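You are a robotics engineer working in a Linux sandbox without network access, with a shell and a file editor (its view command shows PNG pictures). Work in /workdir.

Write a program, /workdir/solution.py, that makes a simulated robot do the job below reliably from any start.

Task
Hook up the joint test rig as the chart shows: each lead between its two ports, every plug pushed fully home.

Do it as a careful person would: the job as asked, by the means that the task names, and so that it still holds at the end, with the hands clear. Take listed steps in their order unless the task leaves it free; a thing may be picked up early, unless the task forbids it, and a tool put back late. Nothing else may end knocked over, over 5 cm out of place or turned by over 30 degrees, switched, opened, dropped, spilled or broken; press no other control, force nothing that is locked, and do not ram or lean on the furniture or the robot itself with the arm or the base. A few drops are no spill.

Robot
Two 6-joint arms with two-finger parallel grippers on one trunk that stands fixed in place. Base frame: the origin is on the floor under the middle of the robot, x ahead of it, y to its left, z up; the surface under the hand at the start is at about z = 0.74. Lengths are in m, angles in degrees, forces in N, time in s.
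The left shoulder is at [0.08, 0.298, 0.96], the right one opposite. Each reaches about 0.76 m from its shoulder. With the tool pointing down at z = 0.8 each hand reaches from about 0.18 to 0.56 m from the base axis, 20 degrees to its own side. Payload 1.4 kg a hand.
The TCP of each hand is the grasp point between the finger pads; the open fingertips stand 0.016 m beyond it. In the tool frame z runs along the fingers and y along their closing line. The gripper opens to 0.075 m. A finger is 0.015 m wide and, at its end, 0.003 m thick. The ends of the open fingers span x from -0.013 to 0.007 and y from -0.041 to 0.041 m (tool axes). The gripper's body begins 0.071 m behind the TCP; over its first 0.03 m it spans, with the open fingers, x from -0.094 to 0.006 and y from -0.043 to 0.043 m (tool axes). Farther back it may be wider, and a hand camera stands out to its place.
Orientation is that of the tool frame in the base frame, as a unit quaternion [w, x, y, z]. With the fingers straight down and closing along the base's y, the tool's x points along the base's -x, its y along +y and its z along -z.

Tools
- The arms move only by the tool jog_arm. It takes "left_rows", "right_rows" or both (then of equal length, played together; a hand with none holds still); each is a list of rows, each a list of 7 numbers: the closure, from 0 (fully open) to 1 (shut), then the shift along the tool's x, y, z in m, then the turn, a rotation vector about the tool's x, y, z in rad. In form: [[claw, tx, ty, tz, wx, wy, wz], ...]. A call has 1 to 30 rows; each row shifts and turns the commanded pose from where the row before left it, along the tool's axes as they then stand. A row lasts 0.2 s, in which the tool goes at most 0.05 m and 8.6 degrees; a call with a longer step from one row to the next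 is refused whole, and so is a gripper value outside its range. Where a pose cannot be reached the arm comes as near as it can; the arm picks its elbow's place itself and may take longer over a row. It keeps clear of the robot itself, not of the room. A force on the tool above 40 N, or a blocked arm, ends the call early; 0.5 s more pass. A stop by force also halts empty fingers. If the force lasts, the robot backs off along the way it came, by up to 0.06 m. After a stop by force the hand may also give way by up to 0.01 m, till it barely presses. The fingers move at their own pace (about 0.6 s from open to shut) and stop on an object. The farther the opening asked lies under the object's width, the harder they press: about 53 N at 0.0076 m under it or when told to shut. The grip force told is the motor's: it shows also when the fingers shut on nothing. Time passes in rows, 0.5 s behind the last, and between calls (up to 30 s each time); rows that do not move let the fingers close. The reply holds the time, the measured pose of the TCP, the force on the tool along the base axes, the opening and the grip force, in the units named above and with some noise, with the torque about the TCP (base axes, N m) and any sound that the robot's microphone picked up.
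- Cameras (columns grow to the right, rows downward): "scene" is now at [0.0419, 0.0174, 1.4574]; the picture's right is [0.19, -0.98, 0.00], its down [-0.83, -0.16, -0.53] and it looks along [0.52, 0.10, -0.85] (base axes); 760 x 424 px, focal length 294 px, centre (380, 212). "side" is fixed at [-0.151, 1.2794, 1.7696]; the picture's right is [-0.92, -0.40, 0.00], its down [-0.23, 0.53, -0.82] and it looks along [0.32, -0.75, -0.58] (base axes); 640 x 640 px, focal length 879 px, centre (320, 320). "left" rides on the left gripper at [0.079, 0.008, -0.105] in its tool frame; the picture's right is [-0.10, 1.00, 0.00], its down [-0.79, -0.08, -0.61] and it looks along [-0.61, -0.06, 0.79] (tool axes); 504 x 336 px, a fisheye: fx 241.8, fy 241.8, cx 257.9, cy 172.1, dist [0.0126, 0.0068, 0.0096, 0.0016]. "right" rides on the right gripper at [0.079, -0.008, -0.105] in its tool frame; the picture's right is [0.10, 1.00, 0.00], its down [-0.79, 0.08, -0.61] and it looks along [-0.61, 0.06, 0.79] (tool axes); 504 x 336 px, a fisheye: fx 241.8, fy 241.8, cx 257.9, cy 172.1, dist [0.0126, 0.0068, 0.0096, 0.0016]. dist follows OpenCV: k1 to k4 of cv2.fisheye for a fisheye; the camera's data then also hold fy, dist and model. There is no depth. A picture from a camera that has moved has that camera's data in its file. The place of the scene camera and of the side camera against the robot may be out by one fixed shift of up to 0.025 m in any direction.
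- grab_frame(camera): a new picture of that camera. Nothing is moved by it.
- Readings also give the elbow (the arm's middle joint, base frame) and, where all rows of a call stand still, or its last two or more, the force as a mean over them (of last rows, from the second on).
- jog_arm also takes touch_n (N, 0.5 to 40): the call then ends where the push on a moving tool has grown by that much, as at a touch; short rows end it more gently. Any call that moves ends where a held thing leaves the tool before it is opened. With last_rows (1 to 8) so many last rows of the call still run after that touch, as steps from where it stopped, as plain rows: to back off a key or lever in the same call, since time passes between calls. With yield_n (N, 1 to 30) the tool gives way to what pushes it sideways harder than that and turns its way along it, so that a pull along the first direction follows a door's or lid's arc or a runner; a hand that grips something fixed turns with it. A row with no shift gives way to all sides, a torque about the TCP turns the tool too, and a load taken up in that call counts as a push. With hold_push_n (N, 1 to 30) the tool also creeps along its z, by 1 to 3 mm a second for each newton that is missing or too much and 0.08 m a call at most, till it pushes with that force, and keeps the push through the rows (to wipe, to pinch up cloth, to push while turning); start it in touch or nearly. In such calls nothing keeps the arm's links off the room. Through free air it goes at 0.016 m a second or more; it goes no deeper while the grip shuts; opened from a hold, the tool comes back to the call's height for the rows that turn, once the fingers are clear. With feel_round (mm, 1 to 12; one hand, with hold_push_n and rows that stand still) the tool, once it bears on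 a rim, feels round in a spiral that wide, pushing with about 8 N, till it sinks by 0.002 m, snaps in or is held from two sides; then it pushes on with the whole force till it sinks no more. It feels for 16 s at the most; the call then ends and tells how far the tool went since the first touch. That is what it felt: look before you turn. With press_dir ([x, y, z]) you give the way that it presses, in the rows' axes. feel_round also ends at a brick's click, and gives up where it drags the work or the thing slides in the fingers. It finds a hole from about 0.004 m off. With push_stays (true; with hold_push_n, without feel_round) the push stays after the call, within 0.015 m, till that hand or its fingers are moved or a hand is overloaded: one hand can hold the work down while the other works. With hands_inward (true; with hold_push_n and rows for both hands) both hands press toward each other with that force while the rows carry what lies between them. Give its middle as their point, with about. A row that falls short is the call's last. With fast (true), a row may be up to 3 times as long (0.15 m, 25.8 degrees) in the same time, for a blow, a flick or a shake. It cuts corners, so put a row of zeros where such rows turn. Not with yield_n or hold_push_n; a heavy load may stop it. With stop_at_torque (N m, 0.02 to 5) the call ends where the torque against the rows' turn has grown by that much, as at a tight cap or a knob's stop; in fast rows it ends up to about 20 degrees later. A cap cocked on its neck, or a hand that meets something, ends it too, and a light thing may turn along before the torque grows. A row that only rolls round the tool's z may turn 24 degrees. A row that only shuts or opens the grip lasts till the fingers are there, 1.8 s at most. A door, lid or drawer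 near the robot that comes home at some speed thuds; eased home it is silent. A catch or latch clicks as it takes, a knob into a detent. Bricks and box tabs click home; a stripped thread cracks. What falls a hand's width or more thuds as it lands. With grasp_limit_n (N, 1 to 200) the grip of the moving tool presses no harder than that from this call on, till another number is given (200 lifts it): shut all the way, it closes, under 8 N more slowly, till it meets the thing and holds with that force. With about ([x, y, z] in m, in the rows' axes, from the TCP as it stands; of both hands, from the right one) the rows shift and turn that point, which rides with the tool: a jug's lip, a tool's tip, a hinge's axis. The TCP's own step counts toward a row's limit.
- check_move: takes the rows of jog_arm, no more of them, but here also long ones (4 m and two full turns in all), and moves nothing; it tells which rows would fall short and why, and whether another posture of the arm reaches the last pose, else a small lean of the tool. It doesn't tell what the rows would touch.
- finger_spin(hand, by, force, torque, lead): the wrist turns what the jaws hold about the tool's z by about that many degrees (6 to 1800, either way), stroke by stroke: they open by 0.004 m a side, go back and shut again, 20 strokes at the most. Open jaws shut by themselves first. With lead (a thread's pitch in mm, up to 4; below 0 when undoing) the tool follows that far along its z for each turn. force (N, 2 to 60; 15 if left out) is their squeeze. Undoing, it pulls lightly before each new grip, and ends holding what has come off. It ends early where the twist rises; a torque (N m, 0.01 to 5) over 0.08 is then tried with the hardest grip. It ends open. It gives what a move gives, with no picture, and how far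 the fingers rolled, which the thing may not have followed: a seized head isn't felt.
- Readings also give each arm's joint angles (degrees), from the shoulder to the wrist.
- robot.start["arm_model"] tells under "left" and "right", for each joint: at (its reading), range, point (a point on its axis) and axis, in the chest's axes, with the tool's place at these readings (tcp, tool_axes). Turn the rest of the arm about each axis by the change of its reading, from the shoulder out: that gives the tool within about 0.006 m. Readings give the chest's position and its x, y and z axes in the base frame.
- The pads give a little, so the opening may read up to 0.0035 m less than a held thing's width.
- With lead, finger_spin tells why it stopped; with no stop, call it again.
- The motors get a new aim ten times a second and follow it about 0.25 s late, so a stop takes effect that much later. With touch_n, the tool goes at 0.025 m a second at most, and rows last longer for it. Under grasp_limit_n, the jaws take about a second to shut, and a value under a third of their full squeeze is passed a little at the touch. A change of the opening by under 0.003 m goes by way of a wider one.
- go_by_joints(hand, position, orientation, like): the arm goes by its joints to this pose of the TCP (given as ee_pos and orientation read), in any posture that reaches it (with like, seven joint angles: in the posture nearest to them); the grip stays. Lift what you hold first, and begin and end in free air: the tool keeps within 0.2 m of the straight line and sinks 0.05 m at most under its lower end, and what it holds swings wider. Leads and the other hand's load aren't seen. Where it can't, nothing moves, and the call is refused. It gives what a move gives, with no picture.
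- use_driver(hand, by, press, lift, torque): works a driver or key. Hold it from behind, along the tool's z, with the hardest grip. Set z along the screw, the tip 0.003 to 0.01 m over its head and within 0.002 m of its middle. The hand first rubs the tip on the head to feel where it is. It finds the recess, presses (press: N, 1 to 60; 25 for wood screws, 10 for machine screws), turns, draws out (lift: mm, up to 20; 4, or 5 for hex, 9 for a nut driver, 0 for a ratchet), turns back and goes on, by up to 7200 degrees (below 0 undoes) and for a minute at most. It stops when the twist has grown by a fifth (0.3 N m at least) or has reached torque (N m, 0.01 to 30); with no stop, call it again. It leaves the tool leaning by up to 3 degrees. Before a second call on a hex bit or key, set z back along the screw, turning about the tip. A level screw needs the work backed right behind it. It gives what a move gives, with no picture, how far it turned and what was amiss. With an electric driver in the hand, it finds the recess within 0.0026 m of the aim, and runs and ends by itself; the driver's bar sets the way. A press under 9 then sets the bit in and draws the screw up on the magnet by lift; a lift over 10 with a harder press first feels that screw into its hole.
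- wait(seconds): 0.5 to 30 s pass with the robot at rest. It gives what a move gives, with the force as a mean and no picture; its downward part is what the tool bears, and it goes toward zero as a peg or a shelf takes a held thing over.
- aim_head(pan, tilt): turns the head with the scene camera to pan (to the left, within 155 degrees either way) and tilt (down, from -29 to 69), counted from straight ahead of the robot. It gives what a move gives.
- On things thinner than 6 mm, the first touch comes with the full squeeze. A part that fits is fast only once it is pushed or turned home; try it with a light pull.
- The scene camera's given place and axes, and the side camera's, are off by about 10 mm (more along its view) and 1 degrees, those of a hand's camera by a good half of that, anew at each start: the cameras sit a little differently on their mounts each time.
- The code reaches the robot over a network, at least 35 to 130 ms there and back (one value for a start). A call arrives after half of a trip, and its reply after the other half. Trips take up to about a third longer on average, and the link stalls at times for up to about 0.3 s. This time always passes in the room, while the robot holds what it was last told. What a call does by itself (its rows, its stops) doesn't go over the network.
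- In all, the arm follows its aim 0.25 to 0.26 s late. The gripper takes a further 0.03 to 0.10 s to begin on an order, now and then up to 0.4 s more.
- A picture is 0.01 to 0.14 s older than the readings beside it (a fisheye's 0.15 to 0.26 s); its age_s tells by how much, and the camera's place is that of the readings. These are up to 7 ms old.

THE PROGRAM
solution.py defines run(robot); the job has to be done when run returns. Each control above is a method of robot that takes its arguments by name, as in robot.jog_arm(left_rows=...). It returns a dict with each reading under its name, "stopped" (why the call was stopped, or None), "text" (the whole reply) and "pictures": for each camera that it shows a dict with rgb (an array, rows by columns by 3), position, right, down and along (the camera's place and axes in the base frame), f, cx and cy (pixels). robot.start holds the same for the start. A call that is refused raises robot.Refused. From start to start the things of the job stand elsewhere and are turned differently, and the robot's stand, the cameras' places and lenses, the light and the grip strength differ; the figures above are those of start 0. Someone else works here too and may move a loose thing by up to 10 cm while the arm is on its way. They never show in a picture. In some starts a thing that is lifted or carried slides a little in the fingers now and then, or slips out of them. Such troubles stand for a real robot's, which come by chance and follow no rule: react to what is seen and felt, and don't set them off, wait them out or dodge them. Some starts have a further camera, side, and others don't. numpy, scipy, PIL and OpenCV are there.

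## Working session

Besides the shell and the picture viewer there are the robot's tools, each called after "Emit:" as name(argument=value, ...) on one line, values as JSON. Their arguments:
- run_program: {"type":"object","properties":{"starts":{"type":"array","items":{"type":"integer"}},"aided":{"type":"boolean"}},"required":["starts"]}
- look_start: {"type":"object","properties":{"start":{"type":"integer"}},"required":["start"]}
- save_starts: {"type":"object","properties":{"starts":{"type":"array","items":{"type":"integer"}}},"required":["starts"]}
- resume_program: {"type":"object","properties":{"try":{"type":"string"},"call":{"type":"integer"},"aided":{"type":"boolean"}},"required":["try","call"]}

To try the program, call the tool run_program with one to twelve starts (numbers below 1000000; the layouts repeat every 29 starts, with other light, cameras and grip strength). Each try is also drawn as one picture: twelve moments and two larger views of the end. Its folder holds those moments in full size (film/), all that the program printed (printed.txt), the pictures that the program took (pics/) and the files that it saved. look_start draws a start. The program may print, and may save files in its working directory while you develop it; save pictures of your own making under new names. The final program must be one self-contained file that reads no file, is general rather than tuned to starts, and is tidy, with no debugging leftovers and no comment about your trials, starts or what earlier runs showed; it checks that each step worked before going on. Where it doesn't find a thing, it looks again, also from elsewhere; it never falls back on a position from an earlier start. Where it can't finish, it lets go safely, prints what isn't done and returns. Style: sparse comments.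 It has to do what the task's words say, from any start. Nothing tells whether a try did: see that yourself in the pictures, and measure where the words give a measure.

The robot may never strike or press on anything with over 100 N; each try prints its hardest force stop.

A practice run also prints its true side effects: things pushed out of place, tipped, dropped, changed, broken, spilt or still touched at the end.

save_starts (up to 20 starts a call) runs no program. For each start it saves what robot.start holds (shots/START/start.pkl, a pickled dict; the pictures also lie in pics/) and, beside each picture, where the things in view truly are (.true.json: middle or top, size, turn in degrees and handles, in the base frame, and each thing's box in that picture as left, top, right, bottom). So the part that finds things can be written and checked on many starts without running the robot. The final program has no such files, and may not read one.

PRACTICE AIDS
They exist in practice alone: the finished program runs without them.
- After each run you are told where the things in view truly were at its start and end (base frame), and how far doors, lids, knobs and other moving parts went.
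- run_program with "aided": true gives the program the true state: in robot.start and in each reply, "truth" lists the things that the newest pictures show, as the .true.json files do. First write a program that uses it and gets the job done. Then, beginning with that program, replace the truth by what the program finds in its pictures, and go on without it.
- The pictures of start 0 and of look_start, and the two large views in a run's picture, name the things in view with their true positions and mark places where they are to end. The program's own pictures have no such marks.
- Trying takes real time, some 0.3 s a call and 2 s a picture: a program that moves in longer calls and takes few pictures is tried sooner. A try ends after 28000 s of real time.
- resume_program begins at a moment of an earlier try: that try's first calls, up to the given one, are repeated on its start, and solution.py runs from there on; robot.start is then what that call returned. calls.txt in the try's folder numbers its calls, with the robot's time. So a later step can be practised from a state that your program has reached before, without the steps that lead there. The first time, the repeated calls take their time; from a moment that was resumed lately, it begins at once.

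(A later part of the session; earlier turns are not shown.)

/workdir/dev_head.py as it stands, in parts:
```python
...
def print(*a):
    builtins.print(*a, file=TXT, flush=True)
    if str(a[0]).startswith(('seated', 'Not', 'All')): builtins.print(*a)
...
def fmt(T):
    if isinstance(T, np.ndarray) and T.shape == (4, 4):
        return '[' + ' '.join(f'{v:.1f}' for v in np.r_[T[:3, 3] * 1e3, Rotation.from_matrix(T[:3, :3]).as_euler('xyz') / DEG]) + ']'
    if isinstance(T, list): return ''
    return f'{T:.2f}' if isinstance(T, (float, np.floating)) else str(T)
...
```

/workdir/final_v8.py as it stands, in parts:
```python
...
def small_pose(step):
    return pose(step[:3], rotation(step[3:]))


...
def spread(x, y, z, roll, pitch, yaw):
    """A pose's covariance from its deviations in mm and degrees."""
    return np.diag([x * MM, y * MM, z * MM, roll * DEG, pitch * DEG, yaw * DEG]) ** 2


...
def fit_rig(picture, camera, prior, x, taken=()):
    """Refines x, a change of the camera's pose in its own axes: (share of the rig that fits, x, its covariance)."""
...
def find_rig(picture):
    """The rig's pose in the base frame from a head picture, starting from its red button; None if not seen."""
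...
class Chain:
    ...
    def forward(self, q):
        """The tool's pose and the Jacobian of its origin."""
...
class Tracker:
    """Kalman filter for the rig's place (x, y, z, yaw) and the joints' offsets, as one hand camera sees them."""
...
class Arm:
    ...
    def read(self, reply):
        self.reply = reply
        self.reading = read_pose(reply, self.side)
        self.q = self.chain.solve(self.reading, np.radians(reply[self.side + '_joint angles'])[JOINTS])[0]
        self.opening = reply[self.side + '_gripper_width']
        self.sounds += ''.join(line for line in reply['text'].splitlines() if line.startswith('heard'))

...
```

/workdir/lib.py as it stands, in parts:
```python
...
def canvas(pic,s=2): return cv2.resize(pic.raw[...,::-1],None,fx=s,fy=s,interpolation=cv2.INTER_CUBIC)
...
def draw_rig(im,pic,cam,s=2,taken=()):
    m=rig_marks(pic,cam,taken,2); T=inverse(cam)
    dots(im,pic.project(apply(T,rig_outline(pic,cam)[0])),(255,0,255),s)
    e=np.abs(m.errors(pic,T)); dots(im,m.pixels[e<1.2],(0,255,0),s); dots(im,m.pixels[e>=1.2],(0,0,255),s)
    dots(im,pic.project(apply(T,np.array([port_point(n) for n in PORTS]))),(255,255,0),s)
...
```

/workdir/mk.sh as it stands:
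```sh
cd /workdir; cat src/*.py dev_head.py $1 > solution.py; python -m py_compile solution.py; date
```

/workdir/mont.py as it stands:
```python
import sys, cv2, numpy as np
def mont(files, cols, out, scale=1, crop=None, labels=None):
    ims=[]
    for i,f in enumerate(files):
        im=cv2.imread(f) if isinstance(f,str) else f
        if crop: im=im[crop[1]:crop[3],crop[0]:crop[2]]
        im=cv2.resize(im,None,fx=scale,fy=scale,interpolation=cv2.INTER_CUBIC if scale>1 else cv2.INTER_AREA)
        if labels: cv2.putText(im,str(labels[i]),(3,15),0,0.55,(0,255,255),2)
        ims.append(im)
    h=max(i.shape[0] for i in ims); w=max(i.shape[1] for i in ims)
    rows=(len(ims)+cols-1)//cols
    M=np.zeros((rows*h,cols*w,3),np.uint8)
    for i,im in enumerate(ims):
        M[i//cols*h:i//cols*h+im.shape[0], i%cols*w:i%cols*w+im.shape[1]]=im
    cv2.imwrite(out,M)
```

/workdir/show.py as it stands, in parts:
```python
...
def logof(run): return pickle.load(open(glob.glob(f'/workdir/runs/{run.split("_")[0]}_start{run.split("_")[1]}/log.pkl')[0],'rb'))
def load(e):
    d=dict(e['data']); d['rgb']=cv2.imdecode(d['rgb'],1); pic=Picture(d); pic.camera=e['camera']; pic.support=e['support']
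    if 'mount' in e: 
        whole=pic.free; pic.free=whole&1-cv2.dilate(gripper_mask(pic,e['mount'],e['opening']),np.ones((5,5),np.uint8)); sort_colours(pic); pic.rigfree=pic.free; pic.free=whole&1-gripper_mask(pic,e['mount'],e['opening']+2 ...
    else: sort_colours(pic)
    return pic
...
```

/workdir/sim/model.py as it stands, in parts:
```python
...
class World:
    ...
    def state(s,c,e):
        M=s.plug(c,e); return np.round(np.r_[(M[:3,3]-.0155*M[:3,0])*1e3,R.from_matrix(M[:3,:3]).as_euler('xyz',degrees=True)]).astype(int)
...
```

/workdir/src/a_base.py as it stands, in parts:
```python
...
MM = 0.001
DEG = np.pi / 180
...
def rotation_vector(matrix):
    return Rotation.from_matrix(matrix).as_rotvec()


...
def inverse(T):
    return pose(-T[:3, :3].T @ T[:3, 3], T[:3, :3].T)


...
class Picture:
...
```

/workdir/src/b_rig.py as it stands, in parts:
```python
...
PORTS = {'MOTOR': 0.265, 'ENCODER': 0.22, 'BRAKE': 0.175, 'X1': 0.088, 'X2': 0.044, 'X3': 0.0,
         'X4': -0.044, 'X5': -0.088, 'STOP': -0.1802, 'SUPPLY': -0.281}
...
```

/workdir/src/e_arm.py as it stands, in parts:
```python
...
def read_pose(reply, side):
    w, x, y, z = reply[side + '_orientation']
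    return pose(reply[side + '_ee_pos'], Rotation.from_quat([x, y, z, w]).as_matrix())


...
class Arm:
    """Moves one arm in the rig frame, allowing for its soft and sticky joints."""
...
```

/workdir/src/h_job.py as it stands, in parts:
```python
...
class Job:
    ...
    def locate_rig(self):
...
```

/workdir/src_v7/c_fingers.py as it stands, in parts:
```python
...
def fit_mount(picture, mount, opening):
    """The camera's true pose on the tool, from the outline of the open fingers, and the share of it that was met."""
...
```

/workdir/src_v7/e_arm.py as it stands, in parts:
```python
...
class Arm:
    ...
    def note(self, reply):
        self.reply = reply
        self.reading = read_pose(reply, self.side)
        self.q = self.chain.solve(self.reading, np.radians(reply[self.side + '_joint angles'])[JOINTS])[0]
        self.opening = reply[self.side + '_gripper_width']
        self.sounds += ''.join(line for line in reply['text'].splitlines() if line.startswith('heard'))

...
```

View /workdir/v/a.png

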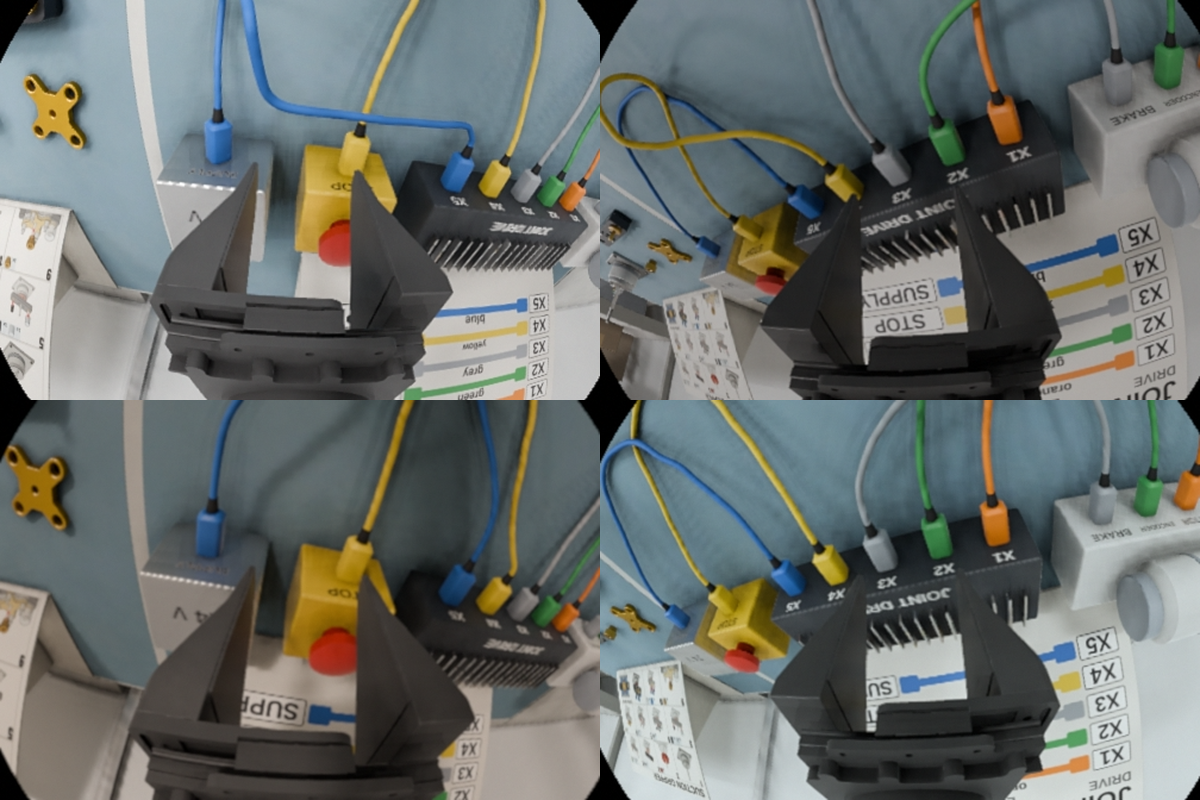

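Emit:
run_program(starts=[324,325,326,327,328])

```text
start 324: the program ran to its end; ended at 910 s after 455 calls; force stops 0; side effects: none; picture: runs/032_start324/film.png
truly, at the start (base frame, m): orange lead middle [0.309, 0.165, 0.745]; orange plug middle [0.44, 0.166, 0.748], turned -107.0 degrees; orange plug middle [0.421, 0.094, 0.748], turned -106.0 degrees; green lead middle [0.271, -0.07, 0.744]; green plug middle [0.405, -0.106, 0.748], turned -121.0 degrees; green plug middle [0.352, -0.166, 0.748], turned -118.0 degrees; grey lead middle [0.256, 0.208, 0.744]; grey plug middle [0.34, 0.312, 0.748], turned -55.0 degrees; grey plug middle [0.372, 0.256, 0.749], turned -49.0 degrees; yellow lead middle [0.307, -0.245, 0.744]; yellow plug middle [0.436, -0.214, 0.748], turned -94.0 degrees; yellow plug middle [0.431, -0.293, 0.748], turned -94.0 degrees; blue lead middle [0.279, -0.031, 0.747]; blue plug middle [0.391, 0.04, 0.748], turned -75.0 degrees; blue plug middle [0.407, -0.027, 0.749], turned -70.0 degrees; manifold middle [0.258, -0.448, 0.746], turned -80.0 degrees
truly, at the end (base frame, m): orange lead middle [0.363, 0.185, 0.756]; orange plug middle [0.484, 0.274, 0.775], turned -90.0 degrees; orange plug middle [0.484, 0.097, 0.775], turned -90.0 degrees; green lead middle [0.363, 0.141, 0.758]; green plug middle [0.483, 0.228, 0.775], turned -89.0 degrees; green plug middle [0.483, 0.053, 0.775], turned -91.0 degrees; grey lead middle [0.362, 0.096, 0.762]; grey plug middle [0.483, 0.009, 0.775], turned 90.0 degrees; grey plug middle [0.483, 0.184, 0.775], turned 90.0 degrees; yellow lead middle [0.36, -0.103, 0.757]; yellow plug middle [0.483, -0.035, 0.775], turned -90.0 degrees; yellow plug middle [0.483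, -0.171, 0.775], turned -91.0 degrees; blue lead middle [0.365, -0.174, 0.758]; blue plug middle [0.483, -0.079, 0.775], turned -91.0 degrees; blue plug middle [0.483, -0.271, 0.775], turned -90.0 degrees; manifold middle [0.258, -0.448, 0.746], turned -80.0 degrees
Taking the orange lead to MOTOR with the left hand.
Taking the orange lead to X1 with the left hand.
Taking the grey lead to BRAKE with the right hand.
Taking the green lead to X2 with the left hand.
Taking the green lead to ENCODER with the left hand.
Taking the yellow lead to X4 with the right hand.
Taking the yellow lead to STOP with the right hand.
Taking the blue lead to X5 with the right hand.
Taking the blue lead to SUPPLY with the right hand.
Taking the grey lead to BRAKE with the left hand.
Taking the grey lead to X3 with the left hand.
All ten plugs are home.

start 325: the program ran to its end; ended at 815 s after 442 calls; force stops 0; side effects: none; picture: runs/032_start325/film.png
truly, at the start (base frame, m): orange lead middle [0.27, 0.127, 0.745]; orange plug middle [0.379, 0.179, 0.748], turned -85.0 degrees; orange plug middle [0.411, 0.111, 0.748], turned -87.0 degrees; green lead middle [0.362, -0.035, 0.744]; green plug middle [0.49, 0.002, 0.748], turned -92.0 degrees; green plug middle [0.488, -0.078, 0.748], turned -92.0 degrees; grey lead middle [0.301, 0.218, 0.745]; grey plug middle [0.424, 0.286, 0.748], turned -73.0 degrees; grey plug middle [0.425, 0.2, 0.748], turned -80.0 degrees; yellow lead middle [0.346, -0.337, 0.744]; yellow plug middle [0.448, -0.252, 0.748], turned -68.0 degrees; yellow plug middle [0.478, -0.326, 0.748], turned -68.0 degrees; blue lead middle [0.355, 0.106, 0.744]; blue plug middle [0.494, 0.104, 0.748], turned -103.0 degrees; blue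 plug middle [0.461, 0.049, 0.748], turned -98.0 degrees
truly, at the end (base frame, m): orange lead middle [0.413, 0.187, 0.757]; orange plug middle [0.534, 0.274, 0.775], turned -91.0 degrees; orange plug middle [0.534, 0.097, 0.775], turned -90.0 degrees; green lead middle [0.413, 0.141, 0.757]; green plug middle [0.533, 0.229, 0.775], turned -89.0 degrees; green plug middle [0.533, 0.053, 0.775], turned -91.0 degrees; grey lead middle [0.413, 0.096, 0.758]; grey plug middle [0.533, 0.183, 0.775], turned -89.0 degrees; grey plug middle [0.533, 0.009, 0.775], turned -89.0 degrees; yellow lead middle [0.41, -0.104, 0.757]; yellow plug middle [0.533, -0.035, 0.775], turned -90.0 degrees; yellow plug middle [0.533, -0.171, 0.775], turned -90.0 degrees; blue lead middle [0.415, -0.174, 0.757]; blue plug middle [0.533, -0.079, 0.775], turned -89.0 degrees; blue plug middle [0.533, -0.271, 0.775], turned -90.0 degrees; manifold middle [0.308, -0.448, 0.746], turned -80.0 degrees
Taking the blue lead to SUPPLY with the right hand.
Taking the blue lead to X5 with the right hand.
Taking the orange lead to MOTOR with the left hand.
Taking the orange lead to X1 with the left hand.
Taking the green lead to ENCODER with the left hand.
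Taking the green lead to X2 with the left hand.
Taking the grey lead to BRAKE with the left hand.
Taking the grey lead to X3 with the left hand.
Taking the yellow lead to STOP with the right hand.
Taking the yellow lead to X4 with the right hand.
All ten plugs are home.

start 326: the program ran to its end; ended at 958 s after 534 calls; force stops 0; side effects: none; picture: runs/032_start326/film.png
truly, at the start (base frame, m): orange lead middle [0.291, 0.17, 0.744]; orange plug middle [0.424, 0.16, 0.748], turned -112.0 degrees; orange plug middle [0.394, 0.086, 0.748], turned -112.0 degrees; green lead middle [0.269, 0.031, 0.743]; green plug middle [0.397, -0.001, 0.748], turned -122.0 degrees; green plug middle [0.355, -0.069, 0.748], turned -122.0 degrees; grey lead middle [0.315, 0.33, 0.744]; grey plug middle [0.448, 0.329, 0.748], turned -108.0 degrees; grey plug middle [0.423, 0.253, 0.748], turned -108.0 degrees; yellow lead middle [0.353, -0.252, 0.744]; yellow plug middle [0.486, -0.249, 0.748], turned -106.0 degrees; yellow plug middle [0.463, -0.326, 0.748], turned -106.0 degrees; blue lead middle [0.366, -0.102, 0.747]; blue plug middle [0.487, -0.057, 0.748], turned -86.0 degrees; blue plug middle [0.493, -0.137, 0.748], turned -86.0 degrees; teal t-shirt middle [0.244, 0.603, 0.773]
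truly, at the end (base frame, m): orange lead middle [0.413, 0.184, 0.756]; orange plug middle [0.534, 0.274, 0.775], turned -90.0 degrees; orange plug middle [0.534, 0.097, 0.774], turned -90.0 degrees; green lead middle [0.413, 0.141, 0.757]; green plug middle [0.534, 0.229, 0.775], turned -90.0 degrees; green plug middle [0.533, 0.053, 0.775], turned -91.0 degrees; grey lead middle [0.413, 0.097, 0.758]; grey plug middle [0.533, 0.184, 0.775], turned -90.0 degrees; grey plug middle [0.533, 0.009, 0.774], turned -90.0 degrees; yellow lead middle [0.41, -0.104, 0.757]; yellow plug middle [0.533, -0.035, 0.775], turned -91.0 degrees; yellow plug middle [0.533, -0.171, 0.775], turned -90.0 degrees; blue lead middle [0.415, -0.171, 0.758]; blue plug middle [0.533, -0.079, 0.775], turned -90.0 degrees; blue plug middle [0.533, -0.271, 0.775], turned -91.0 degrees; manifold middle [0.308, -0.448, 0.746], turned -80.0 degrees
Taking the orange lead to MOTOR with the left hand.
Taking the orange lead to X1 with the left hand.
Taking the blue lead to SUPPLY with the right hand.
Taking the blue lead to X5 with the right hand.
Taking the green lead to X2 with the left hand.
Taking the green lead to ENCODER with the left hand.
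Taking the grey lead to BRAKE with the left hand.
Taking the grey lead to X3 with the left hand.
Taking the yellow lead to STOP with the right hand.
Taking the yellow lead to X4 with the right hand.
Taking the green lead to ENCODER with the left hand.
All ten plugs are home.

start 327: the program ran to its end; ended at 47 s after 20 calls; force stops 0; side effects: none; picture: runs/032_start327/film.png
truly, at the start (base frame, m): orange lead middle [0.307, 0.196, 0.746]; orange plug middle [0.433, 0.23, 0.748], turned -93.0 degrees; orange plug middle [0.434, 0.153, 0.748], turned -92.0 degrees; green lead middle [0.243, -0.015, 0.744]; green plug middle [0.367, 0.033, 0.748], turned -86.0 degrees; green plug middle [0.372, -0.047, 0.748], turned -86.0 degrees; grey lead middle [0.265, 0.285, 0.745]; grey plug middle [0.368, 0.376, 0.748], turned -68.0 degrees; grey plug middle [0.388, 0.303, 0.749], turned -59.0 degrees; yellow lead middle [0.32, -0.168, 0.744]; yellow plug middle [0.453, -0.173, 0.748], turned -110.0 degrees; yellow plug middle [0.426, -0.248, 0.748], turned -110.0 degrees; blue lead middle [0.315, -0.024, 0.752]; blue plug middle [0.438, 0.027, 0.748], turned -88.0 degrees; blue plug middle [0.439, -0.052, 0.748], turned -89.0 degrees; manifold middle [0.258, -0.398, 0.746], turned -80.0 degrees
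truly, at the end (base frame, m): orange lead middle [0.307, 0.196, 0.746]; orange plug middle [0.433, 0.23, 0.748], turned -93.0 degrees; orange plug middle [0.434, 0.153, 0.748], turned -92.0 degrees; green lead middle [0.243, -0.015, 0.744]; green plug middle [0.367, 0.033, 0.748], turned -86.0 degrees; green plug middle [0.372, -0.047, 0.748], turned -86.0 degrees; grey lead middle [0.265, 0.285, 0.745]; grey plug middle [0.368, 0.376, 0.748], turned -68.0 degrees; grey plug middle [0.388, 0.303, 0.749], turned -59.0 degrees; yellow lead middle [0.32, -0.168, 0.744]; yellow plug middle [0.453, -0.173, 0.748], turned -110.0 degrees; yellow plug middle [0.426, -0.248, 0.748], turned -110.0 degrees; blue lead middle [0.315, -0.024, 0.752]; blue plug middle [0.438, 0.027, 0.748], turned -88.0 degrees; blue plug middle [0.439, -0.052, 0.748], turned -89.0 degrees; manifold middle [0.258, -0.398, 0.746], turned -80.0 degrees
Stopped: the right hand camera does not find the rig
Not done: orange lead at MOTOR, green lead at ENCODER, grey lead at BRAKE, orange lead at X1, green lead at X2, grey lead at X3, yellow lead at X4, blue lead at X5, yellow lead at STOP, blue lead at SUPPLY

start 328: the program ran to its end; ended at 1054 s after 595 calls; force stops 0; side effects: none; picture: runs/032_start328/film.png
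truly, at the start (base frame, m): orange lead middle [0.355, 0.222, 0.744]; orange plug middle [0.47, 0.283, 0.748], turned -81.0 degrees; orange plug middle [0.489, 0.205, 0.748], turned -80.0 degrees; green lead middle [0.359, 0.021, 0.744]; green plug middle [0.492, 0.018, 0.748], turned -108.0 degrees; green plug middle [0.466, -0.057, 0.748], turned -108.0 degrees; grey lead middle [0.242, 0.255, 0.743]; grey plug middle [0.352, 0.326, 0.748], turned -76.0 degrees; grey plug middle [0.378, 0.237, 0.749], turned -82.0 degrees; yellow lead middle [0.278, -0.052, 0.744]; yellow plug middle [0.41, -0.016, 0.749], turned -88.0 degrees; yellow plug middle [0.399, -0.091, 0.748], turned -89.0 degrees; blue lead middle [0.335, 0.174, 0.748]; blue plug middle [0.469, 0.145, 0.749], turned -117.0 degrees; blue plug middle [0.42, 0.078, 0.748], turned -119.0 degrees; manifold middle [0.308, -0.348, 0.746], turned -80.0 degrees
truly, at the end (base frame, m): orange lead middle [0.413, 0.285, 0.758]; orange plug middle [0.534, 0.374, 0.775], turned -90.0 degrees; orange plug middle [0.534, 0.197, 0.775], turned -89.0 degrees; green lead middle [0.413, 0.242, 0.757]; green plug middle [0.533, 0.328, 0.775], turned -88.0 degrees; green plug middle [0.533, 0.153, 0.775], turned -91.0 degrees; grey lead middle [0.415, 0.185, 0.762]; grey plug middle [0.533, 0.284, 0.775], turned -89.0 degrees; grey plug middle [0.533, 0.109, 0.775], turned -90.0 degrees; yellow lead middle [0.41, -0.006, 0.757]; yellow plug middle [0.533, 0.064, 0.775], turned -89.0 degrees; yellow plug middle [0.533, -0.071, 0.775], turned -90.0 degrees; blue lead middle [0.414, -0.073, 0.759]; blue plug middle [0.533, 0.021, 0.775], turned -90.0 degrees; blue plug middle [0.533, -0.171, 0.775], turned -90.0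 degrees; coupling middle [0.308, -0.468, 0.749], turned -70.0 degrees
Taking the grey lead to X3 with the left hand.
Taking the grey lead to BRAKE with the left hand.
Taking the green lead to X2 with the left hand.
Taking the green lead to ENCODER with the left hand.
Taking the orange lead to X1 with the left hand.
Taking the orange lead to MOTOR with the left hand.
Taking the yellow lead to X4 with the left hand.
Taking the yellow lead to STOP with the right hand.
Taking the blue lead to X5 with the left hand.
Taking the blue lead to SUPPLY with the right hand.
Setback: a cable is caught between the fingers
Taking the blue lead to SUPPLY with the right hand.
Setback: a cable is caught between the fingers
Taking the blue lead to SUPPLY with the right hand.
Setback: a cable is caught between the fingers
Taking the blue lead to SUPPLY with the right hand.
Setback: a cable is caught between the fingers
Taking the blue lead to X5 with the left hand.
Taking the blue lead to SUPPLY with the right hand.
All ten plugs are home.
```

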